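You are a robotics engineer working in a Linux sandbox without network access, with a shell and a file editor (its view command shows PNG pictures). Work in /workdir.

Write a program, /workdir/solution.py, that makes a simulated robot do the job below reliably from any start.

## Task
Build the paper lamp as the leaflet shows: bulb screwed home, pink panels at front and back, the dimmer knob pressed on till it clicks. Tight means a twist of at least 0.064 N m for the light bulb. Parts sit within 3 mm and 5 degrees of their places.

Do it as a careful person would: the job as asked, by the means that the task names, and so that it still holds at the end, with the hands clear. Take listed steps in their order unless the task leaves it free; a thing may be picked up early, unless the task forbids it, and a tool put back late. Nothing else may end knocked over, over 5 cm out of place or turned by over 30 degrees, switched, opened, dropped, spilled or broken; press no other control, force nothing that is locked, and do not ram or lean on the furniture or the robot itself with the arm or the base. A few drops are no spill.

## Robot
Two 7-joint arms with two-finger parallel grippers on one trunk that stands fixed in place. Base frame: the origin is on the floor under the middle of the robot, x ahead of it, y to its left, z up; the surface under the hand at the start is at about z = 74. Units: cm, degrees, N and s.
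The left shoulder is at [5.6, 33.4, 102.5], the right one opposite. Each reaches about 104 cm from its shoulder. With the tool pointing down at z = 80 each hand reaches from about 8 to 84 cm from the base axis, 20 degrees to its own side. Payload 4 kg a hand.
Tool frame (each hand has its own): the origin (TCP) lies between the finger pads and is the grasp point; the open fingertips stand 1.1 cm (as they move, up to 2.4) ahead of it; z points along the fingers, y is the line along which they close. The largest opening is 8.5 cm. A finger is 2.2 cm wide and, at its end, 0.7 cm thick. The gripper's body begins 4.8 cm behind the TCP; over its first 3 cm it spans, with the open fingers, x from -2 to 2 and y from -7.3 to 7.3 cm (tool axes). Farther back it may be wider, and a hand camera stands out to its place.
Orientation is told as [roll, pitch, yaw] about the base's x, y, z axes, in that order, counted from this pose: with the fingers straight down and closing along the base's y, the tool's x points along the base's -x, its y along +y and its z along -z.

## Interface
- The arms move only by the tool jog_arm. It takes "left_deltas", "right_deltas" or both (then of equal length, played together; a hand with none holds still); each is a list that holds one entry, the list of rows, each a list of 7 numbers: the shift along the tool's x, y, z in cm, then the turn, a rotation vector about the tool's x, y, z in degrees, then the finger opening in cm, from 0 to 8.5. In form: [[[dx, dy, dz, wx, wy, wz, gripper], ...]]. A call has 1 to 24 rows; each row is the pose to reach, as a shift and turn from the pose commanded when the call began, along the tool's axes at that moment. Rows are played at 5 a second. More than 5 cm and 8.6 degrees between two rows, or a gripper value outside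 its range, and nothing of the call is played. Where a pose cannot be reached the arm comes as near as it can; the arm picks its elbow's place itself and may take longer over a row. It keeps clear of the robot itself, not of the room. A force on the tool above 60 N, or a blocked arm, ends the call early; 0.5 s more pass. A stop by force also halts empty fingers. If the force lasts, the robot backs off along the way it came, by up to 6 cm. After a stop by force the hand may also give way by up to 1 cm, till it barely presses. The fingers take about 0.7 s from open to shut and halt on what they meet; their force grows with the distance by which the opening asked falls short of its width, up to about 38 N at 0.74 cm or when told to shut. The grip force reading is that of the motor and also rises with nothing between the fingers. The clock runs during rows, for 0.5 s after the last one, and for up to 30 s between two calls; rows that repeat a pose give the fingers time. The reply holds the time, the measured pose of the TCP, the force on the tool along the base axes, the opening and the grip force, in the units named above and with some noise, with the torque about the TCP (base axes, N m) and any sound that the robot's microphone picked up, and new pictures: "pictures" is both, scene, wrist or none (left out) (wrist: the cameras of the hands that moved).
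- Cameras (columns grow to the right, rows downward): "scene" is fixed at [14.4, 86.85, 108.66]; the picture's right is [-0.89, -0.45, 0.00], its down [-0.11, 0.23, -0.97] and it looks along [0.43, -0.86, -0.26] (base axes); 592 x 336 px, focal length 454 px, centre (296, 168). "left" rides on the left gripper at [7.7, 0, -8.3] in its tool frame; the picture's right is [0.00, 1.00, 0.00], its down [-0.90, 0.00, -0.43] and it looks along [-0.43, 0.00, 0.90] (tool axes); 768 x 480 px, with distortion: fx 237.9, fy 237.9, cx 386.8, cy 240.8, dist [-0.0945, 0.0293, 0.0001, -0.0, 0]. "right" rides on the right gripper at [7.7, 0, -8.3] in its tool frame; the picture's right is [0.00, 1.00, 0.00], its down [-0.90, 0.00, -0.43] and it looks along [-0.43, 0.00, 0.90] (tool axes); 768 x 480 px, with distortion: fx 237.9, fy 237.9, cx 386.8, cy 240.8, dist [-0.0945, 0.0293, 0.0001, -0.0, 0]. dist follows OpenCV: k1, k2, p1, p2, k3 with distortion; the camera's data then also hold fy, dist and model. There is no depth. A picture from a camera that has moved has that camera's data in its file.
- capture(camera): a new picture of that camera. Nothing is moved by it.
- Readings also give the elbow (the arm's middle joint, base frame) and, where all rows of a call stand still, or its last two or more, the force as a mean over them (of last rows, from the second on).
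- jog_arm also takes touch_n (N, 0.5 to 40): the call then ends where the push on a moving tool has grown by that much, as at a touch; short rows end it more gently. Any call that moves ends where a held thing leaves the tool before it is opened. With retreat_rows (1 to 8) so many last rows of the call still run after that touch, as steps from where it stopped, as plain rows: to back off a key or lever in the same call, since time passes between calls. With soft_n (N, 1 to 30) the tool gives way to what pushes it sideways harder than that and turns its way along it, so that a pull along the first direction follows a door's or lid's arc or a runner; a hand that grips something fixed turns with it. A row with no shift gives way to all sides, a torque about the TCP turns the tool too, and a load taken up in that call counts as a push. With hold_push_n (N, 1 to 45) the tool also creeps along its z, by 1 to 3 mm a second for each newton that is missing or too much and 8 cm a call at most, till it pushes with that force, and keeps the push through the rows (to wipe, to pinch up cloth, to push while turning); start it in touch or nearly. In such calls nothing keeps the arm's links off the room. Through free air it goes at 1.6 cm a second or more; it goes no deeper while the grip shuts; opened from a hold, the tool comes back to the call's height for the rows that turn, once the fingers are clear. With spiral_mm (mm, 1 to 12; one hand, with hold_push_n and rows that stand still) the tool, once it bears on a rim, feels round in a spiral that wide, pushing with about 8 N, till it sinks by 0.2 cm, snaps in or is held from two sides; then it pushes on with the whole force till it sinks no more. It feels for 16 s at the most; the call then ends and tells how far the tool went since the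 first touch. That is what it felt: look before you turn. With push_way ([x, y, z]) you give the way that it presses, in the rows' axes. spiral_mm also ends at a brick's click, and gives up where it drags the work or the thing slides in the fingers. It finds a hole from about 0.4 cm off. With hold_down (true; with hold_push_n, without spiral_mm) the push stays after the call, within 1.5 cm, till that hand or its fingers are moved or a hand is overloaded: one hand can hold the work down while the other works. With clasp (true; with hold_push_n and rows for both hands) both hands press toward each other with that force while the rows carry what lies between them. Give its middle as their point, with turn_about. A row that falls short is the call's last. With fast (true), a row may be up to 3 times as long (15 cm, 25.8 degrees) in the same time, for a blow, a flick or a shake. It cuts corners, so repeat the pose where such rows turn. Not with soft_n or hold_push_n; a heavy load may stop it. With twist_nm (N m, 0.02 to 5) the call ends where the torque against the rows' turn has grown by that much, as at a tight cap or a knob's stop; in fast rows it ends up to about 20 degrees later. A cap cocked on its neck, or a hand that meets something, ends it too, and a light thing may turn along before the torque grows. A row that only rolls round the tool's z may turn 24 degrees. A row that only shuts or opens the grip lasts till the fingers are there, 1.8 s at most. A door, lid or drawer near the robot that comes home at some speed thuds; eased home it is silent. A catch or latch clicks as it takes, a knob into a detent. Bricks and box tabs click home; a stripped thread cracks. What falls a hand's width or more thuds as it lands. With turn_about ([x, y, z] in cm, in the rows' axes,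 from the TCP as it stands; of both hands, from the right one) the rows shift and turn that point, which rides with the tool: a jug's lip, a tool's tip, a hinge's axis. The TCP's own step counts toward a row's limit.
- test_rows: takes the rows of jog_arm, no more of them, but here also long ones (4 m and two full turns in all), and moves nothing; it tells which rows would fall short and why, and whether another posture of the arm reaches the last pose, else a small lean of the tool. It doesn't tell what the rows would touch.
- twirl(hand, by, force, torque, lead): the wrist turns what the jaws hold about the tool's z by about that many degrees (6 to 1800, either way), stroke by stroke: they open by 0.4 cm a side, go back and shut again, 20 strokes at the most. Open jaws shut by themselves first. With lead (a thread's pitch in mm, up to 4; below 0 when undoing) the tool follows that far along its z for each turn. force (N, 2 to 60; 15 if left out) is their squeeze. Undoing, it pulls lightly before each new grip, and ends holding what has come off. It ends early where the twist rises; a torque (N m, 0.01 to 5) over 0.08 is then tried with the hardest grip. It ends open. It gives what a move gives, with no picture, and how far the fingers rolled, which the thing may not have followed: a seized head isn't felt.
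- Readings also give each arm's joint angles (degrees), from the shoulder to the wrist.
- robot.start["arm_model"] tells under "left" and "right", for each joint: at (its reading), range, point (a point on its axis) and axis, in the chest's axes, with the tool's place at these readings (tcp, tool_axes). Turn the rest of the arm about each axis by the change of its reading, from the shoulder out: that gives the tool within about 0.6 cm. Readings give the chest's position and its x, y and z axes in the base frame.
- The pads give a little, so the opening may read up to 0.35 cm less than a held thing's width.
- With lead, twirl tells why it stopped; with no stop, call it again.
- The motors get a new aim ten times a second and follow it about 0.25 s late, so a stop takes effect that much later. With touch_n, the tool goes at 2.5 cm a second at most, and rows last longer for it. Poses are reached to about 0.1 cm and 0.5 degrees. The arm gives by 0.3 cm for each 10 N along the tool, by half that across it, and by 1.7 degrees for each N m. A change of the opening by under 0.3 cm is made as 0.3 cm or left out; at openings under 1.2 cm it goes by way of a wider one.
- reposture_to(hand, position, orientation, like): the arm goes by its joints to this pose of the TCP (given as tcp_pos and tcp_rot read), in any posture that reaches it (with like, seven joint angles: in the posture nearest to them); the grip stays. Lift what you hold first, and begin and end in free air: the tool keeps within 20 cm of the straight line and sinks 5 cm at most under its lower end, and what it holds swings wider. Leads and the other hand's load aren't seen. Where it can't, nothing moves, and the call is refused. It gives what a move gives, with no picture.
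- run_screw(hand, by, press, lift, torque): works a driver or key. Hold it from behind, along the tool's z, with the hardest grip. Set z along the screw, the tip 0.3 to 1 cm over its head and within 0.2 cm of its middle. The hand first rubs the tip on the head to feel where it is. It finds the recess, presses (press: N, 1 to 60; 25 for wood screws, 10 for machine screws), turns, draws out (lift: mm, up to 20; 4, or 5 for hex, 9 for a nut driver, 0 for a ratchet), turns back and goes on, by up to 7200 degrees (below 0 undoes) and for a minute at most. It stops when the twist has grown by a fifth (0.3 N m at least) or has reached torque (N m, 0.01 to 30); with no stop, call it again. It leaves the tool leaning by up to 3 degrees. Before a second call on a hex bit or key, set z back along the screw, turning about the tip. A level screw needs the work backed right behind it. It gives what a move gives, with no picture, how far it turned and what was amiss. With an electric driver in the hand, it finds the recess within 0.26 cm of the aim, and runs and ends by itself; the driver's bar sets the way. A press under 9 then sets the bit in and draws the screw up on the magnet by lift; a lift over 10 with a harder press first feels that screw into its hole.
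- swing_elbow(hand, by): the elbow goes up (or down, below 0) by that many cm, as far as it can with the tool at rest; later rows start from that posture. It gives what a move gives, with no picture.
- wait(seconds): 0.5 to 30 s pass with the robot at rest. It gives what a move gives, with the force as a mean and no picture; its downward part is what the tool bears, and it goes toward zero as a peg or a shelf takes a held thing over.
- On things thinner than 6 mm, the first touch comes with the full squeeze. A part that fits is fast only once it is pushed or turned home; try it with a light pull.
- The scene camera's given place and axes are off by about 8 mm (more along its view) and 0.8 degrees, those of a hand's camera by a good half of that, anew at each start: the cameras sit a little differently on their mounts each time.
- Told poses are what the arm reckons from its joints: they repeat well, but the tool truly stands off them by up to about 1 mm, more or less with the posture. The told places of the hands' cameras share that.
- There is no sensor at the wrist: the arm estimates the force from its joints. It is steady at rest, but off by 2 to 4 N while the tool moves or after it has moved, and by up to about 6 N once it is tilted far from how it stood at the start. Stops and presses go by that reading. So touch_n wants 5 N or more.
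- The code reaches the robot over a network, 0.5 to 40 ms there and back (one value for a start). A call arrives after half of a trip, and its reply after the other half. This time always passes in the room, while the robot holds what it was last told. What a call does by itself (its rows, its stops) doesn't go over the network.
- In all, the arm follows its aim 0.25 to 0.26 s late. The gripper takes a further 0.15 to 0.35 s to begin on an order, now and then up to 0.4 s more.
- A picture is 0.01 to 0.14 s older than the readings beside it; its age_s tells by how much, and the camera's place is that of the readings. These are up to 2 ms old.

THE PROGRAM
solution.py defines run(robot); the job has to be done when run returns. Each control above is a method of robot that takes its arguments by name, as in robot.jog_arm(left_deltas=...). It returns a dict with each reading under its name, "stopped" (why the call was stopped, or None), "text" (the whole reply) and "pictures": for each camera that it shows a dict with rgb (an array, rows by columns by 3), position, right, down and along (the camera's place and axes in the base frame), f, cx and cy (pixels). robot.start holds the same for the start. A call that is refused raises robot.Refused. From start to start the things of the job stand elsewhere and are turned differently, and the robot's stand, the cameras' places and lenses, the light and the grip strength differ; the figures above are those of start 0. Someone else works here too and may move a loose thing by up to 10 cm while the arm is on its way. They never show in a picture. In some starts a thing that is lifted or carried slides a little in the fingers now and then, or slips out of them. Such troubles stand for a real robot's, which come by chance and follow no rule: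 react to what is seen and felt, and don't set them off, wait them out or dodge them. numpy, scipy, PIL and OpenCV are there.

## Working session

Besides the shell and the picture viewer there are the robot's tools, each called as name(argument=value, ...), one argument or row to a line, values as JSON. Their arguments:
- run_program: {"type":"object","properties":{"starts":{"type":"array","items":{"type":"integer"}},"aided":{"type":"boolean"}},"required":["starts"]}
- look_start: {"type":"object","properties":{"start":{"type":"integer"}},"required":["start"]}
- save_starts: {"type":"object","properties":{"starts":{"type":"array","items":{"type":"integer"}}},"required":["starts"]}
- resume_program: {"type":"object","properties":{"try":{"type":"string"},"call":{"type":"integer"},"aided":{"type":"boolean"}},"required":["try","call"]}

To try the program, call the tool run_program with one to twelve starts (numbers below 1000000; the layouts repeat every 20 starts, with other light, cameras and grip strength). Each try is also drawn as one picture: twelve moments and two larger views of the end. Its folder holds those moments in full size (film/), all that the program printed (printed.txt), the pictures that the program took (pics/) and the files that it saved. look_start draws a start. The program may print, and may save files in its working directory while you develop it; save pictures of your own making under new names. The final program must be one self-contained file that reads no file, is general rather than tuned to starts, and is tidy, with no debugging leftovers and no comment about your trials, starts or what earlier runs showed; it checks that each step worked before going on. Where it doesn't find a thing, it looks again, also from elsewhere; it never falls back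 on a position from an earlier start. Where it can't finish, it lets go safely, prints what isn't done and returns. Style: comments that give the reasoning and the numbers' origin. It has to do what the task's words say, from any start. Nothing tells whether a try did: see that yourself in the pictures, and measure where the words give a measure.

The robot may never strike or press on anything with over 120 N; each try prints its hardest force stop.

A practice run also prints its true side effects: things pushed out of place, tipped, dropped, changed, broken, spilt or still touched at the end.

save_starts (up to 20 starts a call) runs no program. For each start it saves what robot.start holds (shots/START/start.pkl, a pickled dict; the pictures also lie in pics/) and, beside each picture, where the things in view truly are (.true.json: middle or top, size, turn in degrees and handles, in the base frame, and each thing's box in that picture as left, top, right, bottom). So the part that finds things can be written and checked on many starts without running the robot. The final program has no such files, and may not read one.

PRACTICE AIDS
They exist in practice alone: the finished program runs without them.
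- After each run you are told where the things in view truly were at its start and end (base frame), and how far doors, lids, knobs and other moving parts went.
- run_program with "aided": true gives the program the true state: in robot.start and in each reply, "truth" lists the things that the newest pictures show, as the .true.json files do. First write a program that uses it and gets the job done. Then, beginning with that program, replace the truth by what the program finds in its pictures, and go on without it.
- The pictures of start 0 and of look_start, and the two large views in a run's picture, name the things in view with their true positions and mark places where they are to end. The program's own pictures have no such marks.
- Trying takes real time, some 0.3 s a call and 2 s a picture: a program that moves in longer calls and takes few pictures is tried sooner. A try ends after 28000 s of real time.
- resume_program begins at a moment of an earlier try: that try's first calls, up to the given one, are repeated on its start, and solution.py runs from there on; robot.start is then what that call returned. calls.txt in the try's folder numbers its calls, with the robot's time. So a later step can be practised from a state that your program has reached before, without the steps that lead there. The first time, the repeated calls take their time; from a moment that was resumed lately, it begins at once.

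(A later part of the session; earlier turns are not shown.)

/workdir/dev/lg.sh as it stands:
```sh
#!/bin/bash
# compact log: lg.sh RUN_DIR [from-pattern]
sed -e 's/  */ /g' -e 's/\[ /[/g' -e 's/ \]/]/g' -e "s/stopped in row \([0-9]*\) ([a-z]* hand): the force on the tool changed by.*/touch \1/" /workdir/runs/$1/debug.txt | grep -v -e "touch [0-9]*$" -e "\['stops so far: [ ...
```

```bash
cd /workdir && cat src/a_head.py src/c_view.py src/d_find.py; cat dev/dbg.py
```

```text
"""Builds the paper lamp in the leaflet's order: bulb, dimmer knob, four posts, two white
panels at the sides, two pink panels at front and back, top frame, lid.

The fits leave one or two millimetres, far less than the error of the cameras' mounts. So
both hand cameras are first calibrated on the plinth, and every part is set in by measuring
it and its seat in one and the same picture, where the remaining errors cancel. Parts are
found by colour and footprint, then located by fitting the edges of a model to the picture.

Units are cm, degrees and N. A pose is a 4 x 4 matrix, in the base frame unless said otherwise.
"""
import contextlib
import copy
import functools
import itertools

import cv2
import numpy as np
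from numpy.linalg import inv, norm
from scipy.ndimage import gaussian_filter1d, map_coordinates
from scipy.spatial import ConvexHull
from scipy.spatial.distance import cdist
from scipy.spatial.transform import Rotation

TABLE_Z = 74.0          # from the task; the calibration on the plinth refines it
UP = np.array([0.0, 0.0, 1.0])


class Unfinished(Exception):
    """A step could not be done; the text says which and why."""


class Setback(Exception):
    """Something is not as it was taken to be; a new look and another try may mend it."""


# ---------------------------------------------------------------------------------- poses

def shift(x=0.0, y=0.0, z=0.0):
    pose = np.eye(4)
    pose[:3, 3] = x, y, z
    return pose


def turn(x=0.0, y=0.0, z=0.0):
    """A turn by the rotation vector (x, y, z)."""
    pose = np.eye(4)
    pose[:3, :3] = cv2.Rodrigues(np.radians([x, y, z]).astype(float))[0]
    return pose


def to_pose(six):
    return shift(*six[:3]) @ turn(*six[3:6])


def to_six(pose):
    return np.r_[pose[:3, 3], Rotation.from_matrix(pose[:3, :3]).as_rotvec(degrees=True)]


def tool_pose(position, roll=0.0, pitch=0.0, yaw=0.0):
    """The tool's pose in the robot's own terms: all angles zero is fingers down."""
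    return shift(*position) @ turn(z=yaw) @ turn(y=pitch) @ turn(x=roll) @ turn(y=180)


def carry(pose, points):
    return np.asarray(points, float) @ pose[:3, :3].T + pose[:3, 3]


def heading(pose):
    return np.degrees(np.arctan2(pose[1, 0], pose[0, 0]))


def lean(pose):
    return np.degrees(np.arccos(np.clip(pose[2, 2], -1, 1)))


def angle_between(one, two):
    """The angle of the turn that leads from one pose to the other."""
    return np.degrees(np.arccos(np.clip((np.sum(one[:3, :3] * two[:3, :3]) - 1) / 2, -1, 1)))


def raised(pose, height):
    return shift(z=height) @ pose


def levelled(pose):
    return shift(*pose[:3, 3]) @ turn(z=heading(pose))


def unit(vectors):
    return vectors / (norm(vectors, axis=-1, keepdims=True) + 1e-12)


# --------------------------------------------------------------------------------- seeing

def ramp(value, zero, one):
    return np.clip((value - zero) / (one - zero), 0, 1)


def sample(image, pixels):
    """The image's values at a table of places (rows x columns x 2)."""
    return cv2.remap(image, pixels.astype(np.float32), None, cv2.INTER_LINEAR,
                     borderMode=cv2.BORDER_REPLICATE)


def materials(rgb):
    """How much each pixel looks like each material, from 0 to 1.

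    Colours are taken as log ratios to the green table in the same picture, which removes the
    camera's cast and exposure. As (redder, bluer, brighter) the kit's materials lie at: dark
    wood (0.5, -0.1, -0.6), light wood (0.38, -0.16, 0.2), white (0.24, 0.14, 0.5), brass
    (0.5, -1.0, -0.3), pink (0.64, 0.22, -0.1), and the black gripper at (0.24, 0.12, -1.1).
    """
    logs = np.log(cv2.GaussianBlur(rgb, (0, 0), 0.8) + 4)
    logs[..., 0] -= logs[..., 1]
    logs[..., 2] -= logs[..., 1]
    # Under any cast the table is the least red thing in the picture, and it fills a tenth of it
    # or more. The black gripper is left out, since its ratios are mostly grain.
    lit = logs[::3, ::3].reshape(-1, 3)
    lit = lit[lit[:, 1] > np.percentile(lit[:, 1], 95) - 1.3]
    logs -= np.median(lit[lit[:, 0] < np.percentile(lit[:, 0], 1) + 0.12], axis=0)
    red, bright, blue = np.moveaxis(logs.astype(np.float32), -1, 0)
    wood = ramp(red, 0.24, 0.33) * ramp(blue, -0.7, -0.5)
    return {"table": ramp(red, 0.18, 0.1) * ramp(blue, -0.45, -0.3),
            "dark": wood * ramp(bright - 2.5 * (red - 0.4) - 2 * np.maximum(blue, 0), -0.15, -0.4),
            "light": wood * ramp(bright - 2.5 * (red - 0.4), -0.55, -0.3) * ramp(blue, 0.02, -0.06),
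            "white": ramp(red, 0.08, 0.16) * ramp(red, 0.4, 0.32) * ramp(blue, -0.08, 0.0)
            * ramp(bright, -0.5, -0.1),
            "brass": ramp(red, 0.1, 0.25) * ramp(blue, -0.4, -0.6),
            "pink": ramp(red, 0.45, 0.55) * ramp(blue, 0.0, 0.1) * ramp(bright, -0.9, -0.6)}


class View:
    """One picture of a hand's camera, with the tool's pose and the hands that show in it."""

    def __init__(self, picture, tool, mount, hands):
        self.lens = picture["f"], picture["cx"], picture["cy"], picture["dist"]
        self.tool, self.pose, self.hands = tool, tool @ mount, hands
        self.rgb = picture["rgb"].astype(np.float32)
        self.looks = materials(self.rgb)

    def pixels(self, points):
        """Projects points that are given in the camera's frame."""
        f, cx, cy, (k1, k2, p1, p2, k3) = self.lens
        depth = np.maximum(points[..., 2], 0.01)
        x, y = points[..., 0] / depth, points[..., 1] / depth
        r = x * x + y * y
        scale = 1 + r * (k1 + r * (k2 + r * k3))
        return np.stack([f * (x * scale + 2 * p1 * x * y + p2 * (r + 2 * x * x)) + cx,
                         f * (y * scale + p1 * (r + 2 * y * y) + 2 * p2 * x * y) + cy], -1)

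    def shows(self, points, things=()):
        """Which points lie in the picture and are hidden by neither a hand nor the things."""
        u, v = self.pixels(carry(inv(self.pose), points)).T
        seen = (np.minimum(u, v) > 5) & (u < self.rgb.shape[1] - 6) & (v < self.rgb.shape[0] - 6)
        for thing in (*self.hands, *things):
            back = inv(thing.pose)
            eye, targets = carry(back, self.pose[:3, 3]), carry(back, points[seen])
            to_middle = thing.shape.middle - eye
            near = norm(np.cross(unit(targets - eye), to_middle), axis=1) < thing.shape.radius
            if near.any():
                seen[np.flatnonzero(seen)[near]] = ~thing.shape.blocks(eye, targets[near])
        return seen

    def share(self, material, points, things):
        """The share of the visible points that show the material, and how many are visible."""
        points = points[self.shows(points, things)]
        if not len(points):
            return 0.0, 0
        pixels = self.pixels(carry(inv(self.pose), points))
        return sample(self.looks[material], pixels[None]).mean(), len(points)

    def expects(self, thing, things):
        """The thing's edge samples that this view should show, as Shape.edges gives them."""
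        pose = thing.pose
        edges = thing.shape.edges(carry(inv(pose), self.pose[:3, 3]))
        points, tangents, out = edges[:3]
        seen = self.shows(carry(pose, points + 0.06 * out), [t for t in things if t is not thing])
        sight = unit(carry(inv(pose), self.pose[:3, 3]) - points)
        seen &= norm(np.cross(sight, tangents), axis=1) > 0.15      # not seen end on
        return [column[seen] for column in edges]

    def in_sight(self, thing, things):
        """The share of the thing's edges that this view should show."""
        whole = thing.shape.edges(carry(inv(thing.pose), self.pose[:3, 3]))[0]
        return len(self.expects(thing, things)[0]) / max(len(whole), 1)

    def match(self, thing, reach, things):
        """Looks for the thing's edges within `reach` pixels of where they should be. Gives the
        model's points, the pixels found, the edges' normals in the picture, which of them are
        clear edges of the right material, and how many samples were looked for."""
        points, tangents, out, darker, material = self.expects(thing, things)
        placed = inv(self.pose) @ thing.pose
        pixels = self.pixels(carry(placed, points))
        if not len(points):
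            return points, pixels, pixels, darker, 0
        along = unit(self.pixels(carry(placed, points + 0.01 * tangents)) - pixels)
        across = along[:, ::-1] * (-1, 1)
        outward = self.pixels(carry(placed, points + 0.01 * out)) - pixels
        across *= np.where((across * outward).sum(1) < 0, -1, 1)[:, None]

        steps = np.arange(-reach - 3, reach + 3.1, 0.5)
        lines = pixels[:, None] + steps[None, :, None] * across[:, None]
        colour = sum(sample(self.rgb, lines + k * along[:, None]) for k in (-1, 0, 1)) / 3
        slope = 2 * gaussian_filter1d(colour, 1.3, axis=1, order=1)
        strength = norm(slope, axis=2)
        like = np.zeros_like(strength)
        for name in set(material):
            like[material == name] = sample(self.looks[name], lines[material == name])
        inner, outer = np.roll(like, 4, 1), np.roll(like, -4, 1)
        # The right edge is a near, strong one that has the part's material on its inner side.
        worth = np.sqrt(strength) * (0.2 + inner) * (1.3 - 0.7 * outer)
        worth *= np.exp(-0.5 * (steps / reach) ** 2) * (np.abs(steps) <= reach)
        worth *= (strength > np.roll(strength, 1, 1)) & (strength >= np.roll(strength, -1, 1))
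        worth *= (strength > 2.5) & (~darker[:, None] | (slope.sum(2) < 0))
        rows, best = np.arange(len(points)), np.maximum(worth.argmax(1), 1)
        before, peak, after = (strength[rows, best + k] for k in (-1, 0, 1))
        curve = np.minimum(before - 2 * peak + after, -1e-6)
        offset = steps[best] + 0.25 * (before - after) / curve      # the top of a parabola
        good = worth[rows, best] > 0
        # Grain makes faint edges everywhere; they help a fit along but prove nothing.
        telling = (inner[rows, best] > 0.2) & ((peak > 7) | (outer[rows, best] < 0.2))
        return (points[good], (pixels + offset[:, None] * across)[good], across[good],
                telling[good], len(points))


def align(pairs, place, spread, reaches, things):
    """Fits unknowns so that the edges of things fall on those in the pictures.

    `pairs` lists (view, thing); place(x) puts views and things where the unknowns say; `spread`
    is how far each unknown is expected to lie from zero. Returns the support: the share of the
    expected edges that were found, in the right colour, within a pixel of the fit.
    """
    x, spread = np.zeros(len(spread)), np.maximum(spread, 1e-4)

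    def misses(guess, found):
        place(guess)
        return np.concatenate([
            ((view.pixels(carry(inv(view.pose) @ thing.pose, points)) - pixels) * across).sum(1)
            for (view, thing), (points, pixels, across, *_) in zip(pairs, found)])

    for reach in reaches:
        place(x)
        found = [view.match(thing, reach, things) for view, thing in pairs]
        miss = misses(x, found)
        slopes = np.stack([misses(x + 1e-3 * way, found) - miss for way in np.eye(len(x))], 1) * 1e3
        step = np.zeros(len(x))
        for scale in np.geomspace(reach, max(0.4, reach / 5), 8):
            # Cauchy weights that narrow step by step, so that foreign edges lose their pull.
            weights = 2 / (1 + ((miss + slopes @ step) / scale) ** 2) / max(1, reach / 3)
            normal = slopes.T @ (slopes * weights[:, None]) + np.diag(spread ** -2.0)
            step = -np.linalg.solve(normal, slopes.T @ (weights * miss) + x / spread ** 2)
        x = x + step
    hits = (np.abs(misses(x, found)) < 1) & np.concatenate([entry[3] for entry in found])
    return hits.sum() / max(sum(entry[4] for entry in found), 15)


def with_riders(thing, things):
    return [thing] + [t for t in things if t.carrier is thing and t.stands_true]


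def fit(views, thing, things, spread, pivot=None):
    """Moves a thing to where the views show it, and returns the support. `spread` is along and
    about the axes of `pivot`, which is the thing's own pose unless given. A narrow search is
    preferred to a wide one, which can be caught by shading or by the thing's neighbours."""
    pivot = thing.pose if pivot is None else pivot
    rest = inv(pivot) @ thing.pose
    pairs = list(itertools.product(views, with_riders(thing, things)))

    def place(six):
        thing.pose = pivot @ to_pose(six) @ rest

    fits = [(align(pairs, place, spread, reaches, things), thing.local, bonus)
            for reaches, bonus in (((4, 2, 2), 0.08), ((12, 6, 3, 2, 2), 0))]
    support, thing.local, _ = max(fits, key=lambda entry: entry[0] + entry[2])
    return support


def fit_from(starts, views, thing, things, spread, pivot=None):
    """Fits a thing from one pose after another, leaves it at the best fit and returns that
    support. The likeliest start comes first; a later one must win by more than the noise."""
    best, local = 0.0, thing.local
    for thing.pose in starts:
        support = fit(views, thing, things, spread, pivot)
        if support > best + 0.03:
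            best, local = support, thing.local
        if best > 0.9:
            break
    thing.local = local
    return best


def anchor(view, thing, things):
    """Moves a view so that it shows a thing where that is taken to be, and returns the support.
    This removes what the two arms disagree by: up to 0.25 cm and half a degree."""
    pivot = thing.pose
    rest = inv(pivot) @ view.pose

    def place(six):
        view.pose = pivot @ to_pose(six) @ rest

    pairs = [(view, t) for t in with_riders(thing, things)]
    return align(pairs, place, (0.3, 0.3, 0.2, 0.3, 0.3, 0.6), (6, 3, 2, 2), things)


# -------------------------------------------------------------------------------- finding

CELL = 0.4                                  # the maps' grid: the knob is six cells wide
WORK_AREA = ((20, 86), (-58, 58))           # what the arms reach of the table
ON_TABLE = (1.0, 1.0, 0.05, 0.1, 0.1, 6.0)  # how far a thing that rests flat may be off a guess
FOUND = 0.55    # the support that tells a thing from a look-alike; a clear view gives 0.8 to 1
GLIMPSED = 0.3  # the support that tells it is still where it was, even if half of it is in shade

# How each loose thing rests on the table: its pose there, the height at which it shows its
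# footprint, the turns that make a difference, and its colour. The bulb lies on globe and cap.
RESTS = {PLINTH: (shift(z=PLINTH_THICK), PLINTH_THICK, range(0, 360, 6), "dark"),
         LEAFLET: (turn(y=27), 0.0, range(-40, 41, 4), "white"),
         HOLDER: (shift(z=HOLDER_THICK), HOLDER_THICK, range(0, 360, 5), "light"),
         RACK: (shift(z=RACK_THICK), RACK_THICK, range(0, 180, 6), "light"),
         FRAME: (shift(), FRAME_THICK, range(0, 90, 6), "dark"),
         LID: (shift(z=LID_LIP), 1.0, range(0, 90, 8), "light"),
         BULB: (shift(z=GLOBE) @ turn(y=78), GLOBE, range(0, 360, 15), "white"),
         KNOB: (shift(), 1.2, range(1), "brass")}
# All the colours that each thing shows.
COLOURS = {**{shape: {rest[3]} for shape, rest in RESTS.items()},
           POST: {"dark"}, LID: {"light", "dark"}, PANEL: {"light", "white", "pink"},
           LEAFLET: {"dark", "light", "white", "brass"}}


def evidence(views, colour, height, things):
    """A map of the plane at a height: 1 where it shows the colour, -1 where it is bare.

    A cell is bare if any view sees the table through it; a tall thing in front can hide the
    colour from some views, but one that sees it is enough."""
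    xs, ys = (np.arange(*span, CELL) for span in WORK_AREA)
    points = np.stack(np.meshgrid(xs, ys, [height]), -1)[:, :, 0]
    coloured, bare = np.zeros((2, *points.shape[:2]), np.float32)
    for view in views:
        pixels = view.pixels(carry(inv(view.pose), points))
        seen = view.shows(points.reshape(-1, 3), things).reshape(bare.shape)
        bare = np.maximum(bare, seen * sample(view.looks["table"], pixels))
        coloured = np.maximum(coloured, seen * sample(view.looks[colour], pixels))
    return coloured * (1 - bare) - bare


def guesses(shape, views, table, things, count=6):
    """The places on the table at which the shape's footprint, with a bare ring around it,
    matches the views best."""
    rest, height, angles, colour = RESTS[shape]
    seen = evidence(views, colour, table + height, things)
    half = int((norm(carry(rest, shape.corners)[:, :2], axis=1).max() + 2) / CELL)
    steps = np.arange(-half, half + 1) * CELL
    floor = np.stack(np.meshgrid(steps, steps, [-1.0]), -1).reshape(-1, 3)
    inside = shape.blocks(carry(inv(rest), 1e4 * UP), carry(inv(rest), floor))
    inside = inside.reshape(len(steps), -1).astype(np.float32)
    ring = cv2.dilate(inside, np.ones((7, 7))) - inside
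    kernel = inside / inside.sum() - 0.7 * ring / ring.sum()
    turns = (cv2.getRotationMatrix2D((half, half), -angle, 1) for angle in angles)
    scores = np.array([cv2.filter2D(seen, -1, cv2.warpAffine(kernel, turned, kernel.shape),
                                    borderType=cv2.BORDER_REPLICATE) for turned in turns])
    for _ in range(count):
        index, row, column = np.unravel_index(scores.argmax(), scores.shape)
        if scores[index, row, column] < 0.45:       # a clear view scores 1.7
            return
        place = shift(WORK_AREA[0][0] + column * CELL, WORK_AREA[1][0] + row * CELL, table)
        yield place @ turn(z=angles[index]), scores[index, row, column]
        alike = np.abs((np.array(angles) - angles[index] + 180) % 360 - 180) < 40
        scores[alike, max(0, row - 6):row + 7, max(0, column - 6):column + 7] = 0


def best_views(views, thing, things):
    """The two views that show most of the thing's edges, and from near; the better one last."""
    def worth(view):
        return len(view.expects(thing, things)[0]) / norm(view.pose[:3, 3] - thing.pose[:3, 3])
    return sorted(views, key=worth)[-2:]


def confirm(thing, views, things, spread=ON_TABLE):
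    """Tells whether the views show a thing about where it is taken to be, and refines that."""
    before, views = thing.pose, best_views(views, thing, things)
    if min(fit([view], thing, things, spread, shift(*before[:3, 3])) for view in views) < FOUND:
        thing.pose = before
        return False
    return True


def pinkness(panel, views, things):
    """The share of pink in what the views show of a panel's paper."""
    paper = carry(panel.pose, list(itertools.product((-3, -1, 1, 3), (0,), np.arange(3, 12.6))))
    others = [thing for thing in things if thing is not panel]
    pink = count = 0
    for view in views:
        if abs(unit(view.pose[:3, 3] - paper[0]) @ panel.pose[:3, 1]) > 0.2:    # not edge on
            share, seen = view.share("pink", paper, others)
            pink, count = pink + share * seen, count + seen
    return pink / max(count, 5)


def locate(thing, views, table, things, spread=ON_TABLE):
    """Searches the table for a thing and moves it to the best fit. Tells whether that is good
    enough; if not, the thing stays where it was."""
    others = [t for t in things if thing not in (t, t.carrier)]
    # What stands on the plinth hides some of its footprint and edges.
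    clear = 0.6 if thing.shape is PLINTH and len(others) < len(things) - 1 else 1.0
    panels = [t for t in things if t.carrier is thing and thing.shape is RACK]
    rest, before = RESTS[thing.shape][0], (thing.carrier, thing.local)
    thing.carrier, best = None, (0.0, None)
    for place, score in guesses(thing.shape, views, table, others):
        thing.pose = place @ rest
        # One view at a time, since the two arms can disagree by a pixel or two.
        for view in best_views(views, thing, things):
            support = fit([view], thing, things, spread, pivot=thing.pose @ inv(rest))
            merit = (support * min(score / clear / 1.2, 1)
                     * ramp(view.in_sight(thing, things) / clear, 0.2, 0.55))
            if panels:      # the kit's box has the rack's colour, but nothing pink in it
                merit *= ramp(max(pinkness(panel, views, things) for panel in panels), 0, 0.3)
            best = max(best, (merit, thing.pose), key=lambda entry: entry[0])
    # White patches of the leaflet can pass for three quarters of a bulb.
    found = best[0] >= (0.78 if thing.shape is BULB else FOUND)
    thing.carrier, thing.local = (None, best[1]) if found else before
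    return found


def fullness(shape, views, grid, things):
    """How much the views agree that the shape fills each of the points, from -1 to 1. Colour that
    a known thing behind could account for says little; a wrong colour in one view outweighs it."""
    colours, votes, voters = COLOURS[shape], np.zeros(len(grid)), np.ones(len(grid))
    alike = [thing for thing in things if COLOURS[thing.shape] & colours]
    alive = np.arange(len(grid))
    for view in views:
        seen = alive[view.shows(grid[alive], things)]
        eye = view.pose[:3, 3]
        column, row = view.pixels(carry(inv(view.pose), grid[seen])).round().astype(int).T
        # Widened by two pixels, which the views can disagree by.
        like = cv2.dilate(np.max([view.looks[colour] for colour in colours], 0), np.ones((4, 4)))
        green = cv2.erode((view.looks["table"] > 0.5).astype(np.uint8), np.ones((9, 9)))
        table = cv2.fillConvexPoly(0 * green, cv2.convexHull(cv2.findNonZero(green)), 1)
        unexplained = view.shows(eye + 3 * (grid[seen] - eye), alike)
        votes[seen] += np.where(like[row, column] < 0.3, -4,
                                table[row, column] * np.where(unexplained, 1, 0.2))
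        voters[seen] += 1
        alive = alive[votes[alive] > -5]
    value = np.clip(votes / voters, -1, 1)
    for thing in things:
        value[alive[thing.shape.gap(carry(inv(thing.pose), grid[alive])) < 0]] = -1
    return value


def filled_poses(shape, views, spot, table, things):
    """Poses of a fallen shape near a spot, the likeliest first. They are drawn at random and
    bettered until the shape's edges lie in space that looks filled."""
    rng, cell = np.random.default_rng(), 0.5
    size, corner = (112, 112, 38), np.r_[spot[:2] - 56 * cell, table]
    grid = corner + cell * np.indices(size).reshape(3, -1).T
    value = fullness(shape, views, grid, things)
    edges = np.vstack([solid.points for solid in shape.solids[:len(shape.outlined) or None]])
    edges = 0.95 * (rng.permutation(edges)[:80] - shape.middle)

    def score(places, turns):
        points = places[:, None] + edges @ turns.as_matrix().transpose(0, 2, 1)
        return map_coordinates(value.reshape(size), np.moveaxis(points - corner, -1, 0) / cell,
                               order=1, mode="grid-constant", cval=-1).mean(1)

    weights = np.maximum(value, 1e-3) ** 3
    places = rng.choice(grid, 20000, p=weights / weights.sum())
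    # Posts and panels land any way up, the other parts nearly as they rest on the table.
    rest, tumble = (RESTS[shape][0], 0.1) if shape in RESTS else (np.eye(4), 2.0)
    turns = (Rotation.from_rotvec(rng.uniform(0, 2 * np.pi, (len(places), 1)) * UP)
             * Rotation.from_rotvec(rng.normal(0, tumble, places.shape))
             * Rotation.from_matrix(rest[:3, :3]))
    scores = score(places, turns)
    for count, step in zip(np.geomspace(2000, 60, 70).astype(int), np.geomspace(1.5, 0.1, 70)):
        kept = np.argsort(-scores)[:count]
        places, turns, scores = places[kept], turns[kept], scores[kept]
        new_places = places + rng.normal(0, step, (count, 3))
        new_turns = Rotation.from_rotvec(rng.normal(0, step / shape.radius, (count, 3))) * turns
        new_scores = score(new_places, new_turns)
        better = new_scores > scores
        places[better], scores[better] = new_places[better], new_scores[better]
        turns = Rotation.from_quat(np.where(better[:, None], new_turns.as_quat(), turns.as_quat()))
    for index in np.argsort(-scores)[::6]:
        pose = shift(*places[index]) @ turn(*turns[index].as_rotvec(degrees=True))
        if shape not in RESTS and pose[2, 2] < 0:       # their two ends are alike
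            pose = pose @ turn(x=180)
        yield pose @ shift(*-shape.middle)


def poses_in_slot(slot):
    """How a part may stand that has dropped onto its slot: in it, maybe slid along it, or on its
    rim, where a panel leans on its neighbour by about 25 degrees."""
    return [slot @ shift(slide, 0, height) @ turn(x=tilt)
            for height, tilt in ((0, 0), (RACK_DEPTH, 0), (RACK_DEPTH, 25), (RACK_DEPTH, -25))
            for slide in (0, -0.8, 0.8)]


def locate_among(poses, thing, views, things, least=FOUND):
    """Tells whether the views together show a thing, which may stand or lean anyhow, near one
    of the poses. If they do not, it stays where it was taken to be."""
    before = thing.carrier, thing.local
    thing.pass_to(None)
    found = fit_from(poses, views, thing, things, (0.7, 0.7, 0.7, 8, 8, 8)) >= least
    if not found:
        thing.carrier, thing.local = before
    return found


import sys,pickle,glob,os
src=''.join(open(f).read() for f in sorted(glob.glob('/workdir/src/[a-z]_*.py')))
exec(compile(src,'lib','exec'))
np.set_printoptions(precision=2,suppress=True,linewidth=200)
def loadlog(n): return pickle.load(open(sorted(glob.glob('/workdir/runs/%03d_*'%n))[0]+'/log.pkl','rb'))
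MOUNT0={'right':to_pose([7.782,0.036,-8.304,-20.32,-19.898,88.581]),'left':to_pose([7.965,0.49,-8.278,-20.879,-19.613,88.282])}
def oldview(l):
    t=tool_pose(l['p'],*l['rot']);return View(l['pic'],t,MOUNT0[l['arm']],[Thing('hand',hand_shape(float(l['g'])),t)])
def draw(view,things,others=(),crop=None,zoom=2,hand=False,reach=2):
    im=cv2.resize(np.clip(255*(view.rgb[...,::-1]/255)**.8,0,255).astype(np.uint8),None,fx=zoom,fy=zoom,interpolation=cv2.INTER_CUBIC)
    allp=[]
    def dot(p,c):
        for q in p:
            if abs(q).max()<5000: cv2.circle(im,(int((q[0]+.5)*zoom*16-8),int((q[1]+.5)*zoom*16-8)),16,c,-1,cv2.LINE_AA,4)
    for t in things:
        placed=inv(view.pose)@t.pose
        pts,_,out,_,_=t.shape.edges(inv(placed)[:3,3]);oth=[o for o in list(others)+list(things) if o is not t]
        ok=view.shows(carry(t.pose,pts+.06*out),oth);p=view.pixels(carry(placed,pts[ok]));dot(p,(0,0,255));allp.append(p)
        if reach: dot(view.match(t.shape,placed,reach,oth)[1],(0,255,255))
    if hand:
        for h in view.hands:
            for s in h.shape.solids:
                s2=Solid(s.corners,.15);P=carry(inv(view.pose)@h.pose,s2.points);dot(view.pixels(P[P[:,2]>1]),(255,255,0))
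    if crop:
        p=np.vstack(allp);c=((p.min(0)+p.max(0))/2*zoom).astype(int) if len(p) else np.array([384,240])*zoom
        w,h=crop;x0=int(np.clip(c[0]-w//2,0,im.shape[1]-w));y0=int(np.clip(c[1]-h//2,0,im.shape[0]-h));im=im[y0:y0+h,x0:x0+w]
    return im[::-1,::-1].copy()
def sheet(ims,cols,f='/workdir/tmp/a.png'):
    ims=list(ims)
    while len(ims)%cols: ims.append(ims[0]*0)
    cv2.imwrite(f,np.vstack([np.hstack(ims[i:i+cols]) for i in range(0,len(ims),cols)]))
def load(name): return [l for f in sorted(glob.glob('/workdir/runs/%s/log*.pkl'%name)) for l in pickle.load(open(f,'rb'))]
def lview(l,mount=None):
    f,cx,cy,dist=l['lens']
    pic=dict(f=f,cx=cx,cy=cy,dist=dist,rgb=cv2.imdecode(l['jpg'],1))
    return View(pic,l['tool'],l['mount'] if mount is None else mount,[Thing('hand',hand_shape(min(8.5,g)),p) for p,g in l['hands']])
def lthings(l): return [Thing(n,globals()[s],p) for n,s,p,c in l["things"]]
def draw(view,things,others=(),crop=None,zoom=2,hand=False,reach=2,label=''):
    im=cv2.resize(np.clip(255*(view.rgb[...,::-1]/255)**.8,0,255).astype(np.uint8),None,fx=zoom,fy=zoom,interpolation=cv2.INTER_CUBIC)
    allp=[np.zeros((0,2))]
    def dot(p,c):
        for q in p:
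            if abs(q).max()<5000: cv2.circle(im,(int((q[0]+.5)*zoom*16-8),int((q[1]+.5)*zoom*16-8)),16 if zoom>1 else 8,c,-1,cv2.LINE_AA,4)
    for t in things:
        oth=list(others)+[x for x in things if x not in others]
        p=view.pixels(carry(inv(view.pose)@t.pose,view.expects(t,oth)[0]));dot(p,(0,0,255));allp.append(p)
        if reach:
            m=view.match(t,reach,oth);dot(m[1][m[3]],(0,255,255));dot(m[1][~m[3]],(255,128,0))
    if hand:
        for h in view.hands:
            for s in h.shape.solids:
                s2=Solid(s.corners,.15);P=carry(inv(view.pose)@h.pose,s2.points);dot(view.pixels(P[P[:,2]>1]),(255,255,0))
    if crop:
        p=np.vstack(allp);c=((p.min(0)+p.max(0))/2*zoom).astype(int) if len(p) else np.array([384,240])*zoom
        w,h=crop;x0=int(np.clip(c[0]-w//2,0,im.shape[1]-w));y0=int(np.clip(c[1]-h//2,0,im.shape[0]-h));im=im[y0:y0+h,x0:x0+w]
    im=im[::-1,::-1].copy()
    cv2.putText(im,str(label),(4,16),0,.55,(255,255,255),2);cv2.putText(im,str(label),(4,16),0,.55,(0,0,0),1)
    return im
def topview(things,f='/workdir/tmp/a.png',extra=()):
    im=np.full((520,900,3),255,np.uint8)
    px=lambda P:np.c_[450-P[:,1]*8,520-(P[:,0]-22)*8].astype(np.int32)
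    for t in things:
        for s in t.shape.solids: cv2.polylines(im,[cv2.convexHull(px(carry(t.pose,s.corners)))],True,(0,0,0))
    for P in extra:
        for x,y,z,r in P: cv2.circle(im,tuple(map(int,px(np.array([[x,y]]))[0])),int(r*8),(0,0,255))
    return im
```

```bash
cd /workdir && ls runs/036_start5071 runs/036_start5071/pics | head -80; W=200 dev/lg.sh 036_start5071 | head -60; echo; W=200 dev/lg.sh 036_start5124 | head -60
```

```text
runs/036_start5071:
calls.txt
debug.txt
film
film.png
log00.pkl
pics
printed.txt
solution.py

runs/036_start5071/pics:
000_left.json
000_left.png
000_right.json
000_right.png
000_scene.json
000_scene.png
009_left.json
009_left.png
013_right.json
013_right.png
017_left.json
017_left.png
021_left.json
021_left.png
024_left.json
024_left.png
028_left.json
028_left.png
036_right.json
036_right.png
039_right.json
039_right.png
043_right.json
043_right.png
046_right.json
046_right.png
054_left.json
054_left.png
059_right.json
059_right.png
063_left.json
063_left.png
068_right.json
068_right.png
073_left.json
073_left.png
078_right.json
078_right.png
083_left.json
083_left.png
087_right.json
087_right.png
092_left.json
092_left.png
096_right.json
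096_right.png
101_left.json
101_left.png
105_right.json
105_right.png
110_left.json
110_left.png
114_right.json
114_right.png
119_left.json
119_left.png
123_right.json
123_right.png
 posture right [-17. 32. -56. 80. 26. 81. 142.]
 posture left [-25. 22. -67. 89. 21. 82. 137.]
 look 0 left call 8 t 7.0 [40. 35.9 104. 0. -0. 0.] q [-65 21 -80 100 21 77 161] [78. 157.] elbow 142
 look 1 right call 12 t 9.4 [40. -36. 104. 0. -0. 0.] q [-65 21 -80 100 22 77 161] [78. 157.] elbow 142
found plinth [57. -11.59 77.51 -2.64 -1.61 -1.21]
 look 2 left call 15 t 15.8 [51.9 -6.8 97.6 -14.5 -16.7 140.2] q [26 32 -24 85 19 45 -16] [52. -31.] elbow 139
 look 3 left call 18 t 19.9 [51.7 -7. 97.6 -14.6 -16.4 70.] q [16 36 -43 84 35 50 44] [52. 40.] elbow 137
 look 4 left call 21 t 23.2 [52.5 -7.6 97.6 -22.9 -26.3 0.1] q [8 35 -52 97 59 34 91] [35. 90.] elbow 137
 look 5 left call 24 t 26.4 [57.1 -11.6 85.7 -5.5 -6.1 -0.2] q [23 62 -50 56 47 70 116] [66. 122.] elbow 122
calibrated left 0.98 [0.27 0.18 -0.42 -0.39 -0.02 0.07] [57.9 -10.03 76.5 0. 0. -0.03]
 look 6 right call 30 t 37.4 [51.6 -13. 97.5 9.1 -20. -140.1] q [-1 19 -32 105 18 37 0] [46. -23.] elbow 142
 look 7 right call 33 t 40.7 [51.5 -13. 97.5 8.8 -20. -70.2] q [-13 24 -50 105 32 41 58] [47. 47.] elbow 141
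 look 8 right call 36 t 44.1 [52.4 -12.5 97.6 14.6 -32. 0.2] q [-22 23 -58 117 60 25 102] [33. 93.] elbow 141
 look 9 right call 39 t 46.5 [57.9 -10. 85.4 3.4 -7.3 -0.2] q [-4 52 -54 85 49 59 120] [54. 127.] elbow 129
calibrated right 0.98 [0.42 0.24 -0.27 0.55 0.42 0.42] [57.9 -9.94 76.64 0. 0. -0.25]
 look 10 left call 46 t 56.5 [40.1 36. 104. 0. -0.3 0.2] q [-62 17 -72 100 16 74 166] [77. 157.] elbow 143
 look 11 right call 50 t 61.3 [40. -36. 103.9 -0. -0.3 -0.1] q [-64 18 -76 101 19 75 164] [77. 157.] elbow 143
 look 12 left call 54 t 64.8 [59.9 28. 104. 0. -9.7 0.] q [-25 36 -57 74 34 77 150] [75. 152.] elbow 137
 look 13 right call 58 t 67.7 [60. -28. 104. 0.1 -9.9 0.1] q [-26 37 -59 74 36 77 149] [75. 152.] elbow 137
found post holder [69.47 20.95 76.13 0.05 0.03 -80.11]
found panel rack [65.8 -30.07 76.61 0.02 -0.04 97.16]
pink [0. 0. 0.84 0.93]
found top frame [49.08 9.95 73.93 0.07 -0.02 10.3]
 look 14 left call 62 t 75.7 [40. 36. 104. -0.3 -0.4 -0.] q [-63 17 -72 101 16 74 167] [77. 158.] elbow 143
 look 15 right call 66 t 78.5 [40. -35.9 104. 0.1 -0. -0.3] q [-64 19 -75 100 18 76 164] [78. 157.] elbow 143
 look 16 left call 70 t 82.7 [59.9 28. 103.9 0.3 -9.7 -0.1] q [-24 36 -57 74 35 77 150] [75. 152.] elbow 137
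 look 17 right call 74 t 85.7 [60. -28. 104. -0. -10. -0.1] q [-26 36 -59 74 36 77 149] [75. 152.] elbow 137
 look 18 left call 78 t 89.9 [42. 16. 104. -0.3 -0.2 -0.] q [-18 24 -63 91 21 78 133] [79. 129.] elbow 141
 look 19 right call 82 t 92.7 [42. -16.1 104. 0.1 0. 0.4] q [-19 25 -65 91 23 78 132] [79. 130.] elbow 141
 look 20 left call 86 t 96.6 [56.1 44. 104. 0.2 -14.9 -0.2] q [-53 31 -63 86 31 66 168] [65. 170.] elbow 139
 look 21 right call 90 t 99.9 [55.9 -44. 104. -0.1 -14.8 -0.2] q [-55 32 -66 86 32 67 166] [65. 169.] elbow 139
 look 22 left call 94 t 104.4 [60. 15.1 104. -0. -20. -0.1] q [-9 32 -52 80 40 66 132] [67. 131.] elbow 138
 look 23 right call 98 t 107.8 [60. -15. 104. -0.1 -20.1 -0.2] q [-9 33 -54 80 42 66 130] [67. 130.] elbow 138
 look 24 left call 102 t 111.6 [32. 25.9 104. 0.1 9.9 -0.] q [-49 12 -72 104 8 82 154] [84. 140.] elbow 144
 look 25 right call 106 t 114.8 [32. -26.1 104. -0.1 9.9 0.] q [-51 14 -76 104 9 82 152] [84. 140.] elbow 144
Stopped: the lid is nowhere to be seen. Not done: bulb, knob, posts, white panels, pink panels, top frame, lid.
calls 110 pictures 26 real 130 cpu 11

 posture right [-1. 32. -40. 74. 20. 81. 142.]
 posture left [-38. 31. -70. 92. 30. 78. 144.]
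 look 0 left call 8 t 7.4 [39.9 35.9 103.9 -0. -0. -0.1] q [-65 21 -80 100 22 77 160] [78. 157.] elbow 142
 look 1 right call 12 t 9.7 [40. -36. 104. 0. -0.1 0.] q [-65 21 -80 100 22 77 161] [78. 157.] elbow 142
found plinth [52.19 -5.56 77.14 -0.09 0.17 -89.82]
 look 2 left call 15 t 15.5 [47. -1. 97.7 -14.3 -16.8 140.2] q [18 23 -29 99 19 40 -16] [48. -36.] elbow 141
 look 3 left call 18 t 18.8 [46.9 -1. 97.6 -14.3 -16.5 70.] q [6 28 -48 99 34 44 42] [48. 35.] elbow 140
 look 4 left call 21 t 22.2 [47.6 -1.7 97.6 -22.6 -26.9 0.1] q [-1 27 -56 111 61 28 86] [33. 81.] elbow 140
 look 5 left call 24 t 25.3 [52.2 -5.6 85.6 -5. -6.3 -0.2] q [15 55 -53 77 49 63 108] [57. 115.] elbow 127
calibrated left 0.71 [0. -0. -0. 0. 0. 0.] [52.19 -5.56 76.6 0. 0. -89.82]
 look 6 left call 31 t 37.4 [40. 36. 104. -0.2 -0. 0.3] q [-63 18 -75 100 18 75 164] [78. 157.] elbow 143
 look 7 right call 35 t 39.4 [40. -36. 104. 0. -0.1 0.] q [-65 21 -80 100 22 77 161] [78. 157.] elbow 142
found plinth [52.27 -5.72 77.09 -0.27 0. -89.82]
 look 8 left call 38 t 45.0 [46.8 -1.2 97.6 -14.4 -16.6 139.8] q [19 23 -28 99 18 40 -15] [48. -36.] elbow 141
 look 9 left call 41 t 48.5 [47. -1.1 97.6 -14.3 -16.8 70.1] q [8 27 -46 99 33 43 43] [48. 34.] elbow 140
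 look 10 left call 44 t 51.8 [47.7 -1.9 97.6 -22.6 -26.4 -0.2] q [-1 27 -56 111 59 28 88] [33. 83.] elbow 140
 look 11 left call 47 t 54.9 [52.3 -5.6 85.7 -5.2 -6.1 -0.1] q [14 55 -53 76 49 63 108] [58. 115.] elbow 127
calibrated left 0.71 [0. -0. -0. 0. 0. 0.] [52.27 -5.72 76.6 0. 0. -89.82]
 look 12 left call 54 t 65.5 [40. 36. 104. -0.1 0.2 -0.2] q [-62 17 -72 100 16 75 167] [78. 158.] elbow 143
 look 13 right call 58 t 67.5 [40. -36. 104. 0. -0.1 0.] q [-65 21 -80 100 22 77 161] [78. 157.] elbow 142
found plinth [52.24 -5.62 77.08 -0.26 0.16 -90.12]
 look 14 left call 61 t 73.2 [47. -1.1 97.6 -14.1 -16.8 140.] q [20 23 -27 99 18 40 -15] [48. -36.] elbow 141
 look 15 left call 64 t 76.7 [47. -1.1 97.6 -14.3 -16.9 69.8] q [7 27 -46 99 32 43 43] [48. 34.] elbow 140
 look 16 left call 67 t 80.0 [47.6 -1.7 97.6 -22.5 -26.8 0.4] q [0 26 -55 111 59 28 87] [34. 81.] elbow 140
 look 17 left call 70 t 82.4 [52.2 -5.7 85.6 -5.3 -6.2 -0.2] q [15 55 -52 77 48 62 108] [57. 115.] elbow 127
calibrated left 0.71 [0. -0. -0. 0. 0. 0.] [52.24 -5.62 76.6 -0. -0. -90.12]
Stopped: the pictures of the plinth do not agree. Not done: bulb, knob, posts, white panels, pink panels, top frame, lid.
calls 77 pictures 18 real 88 cpu 3
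```

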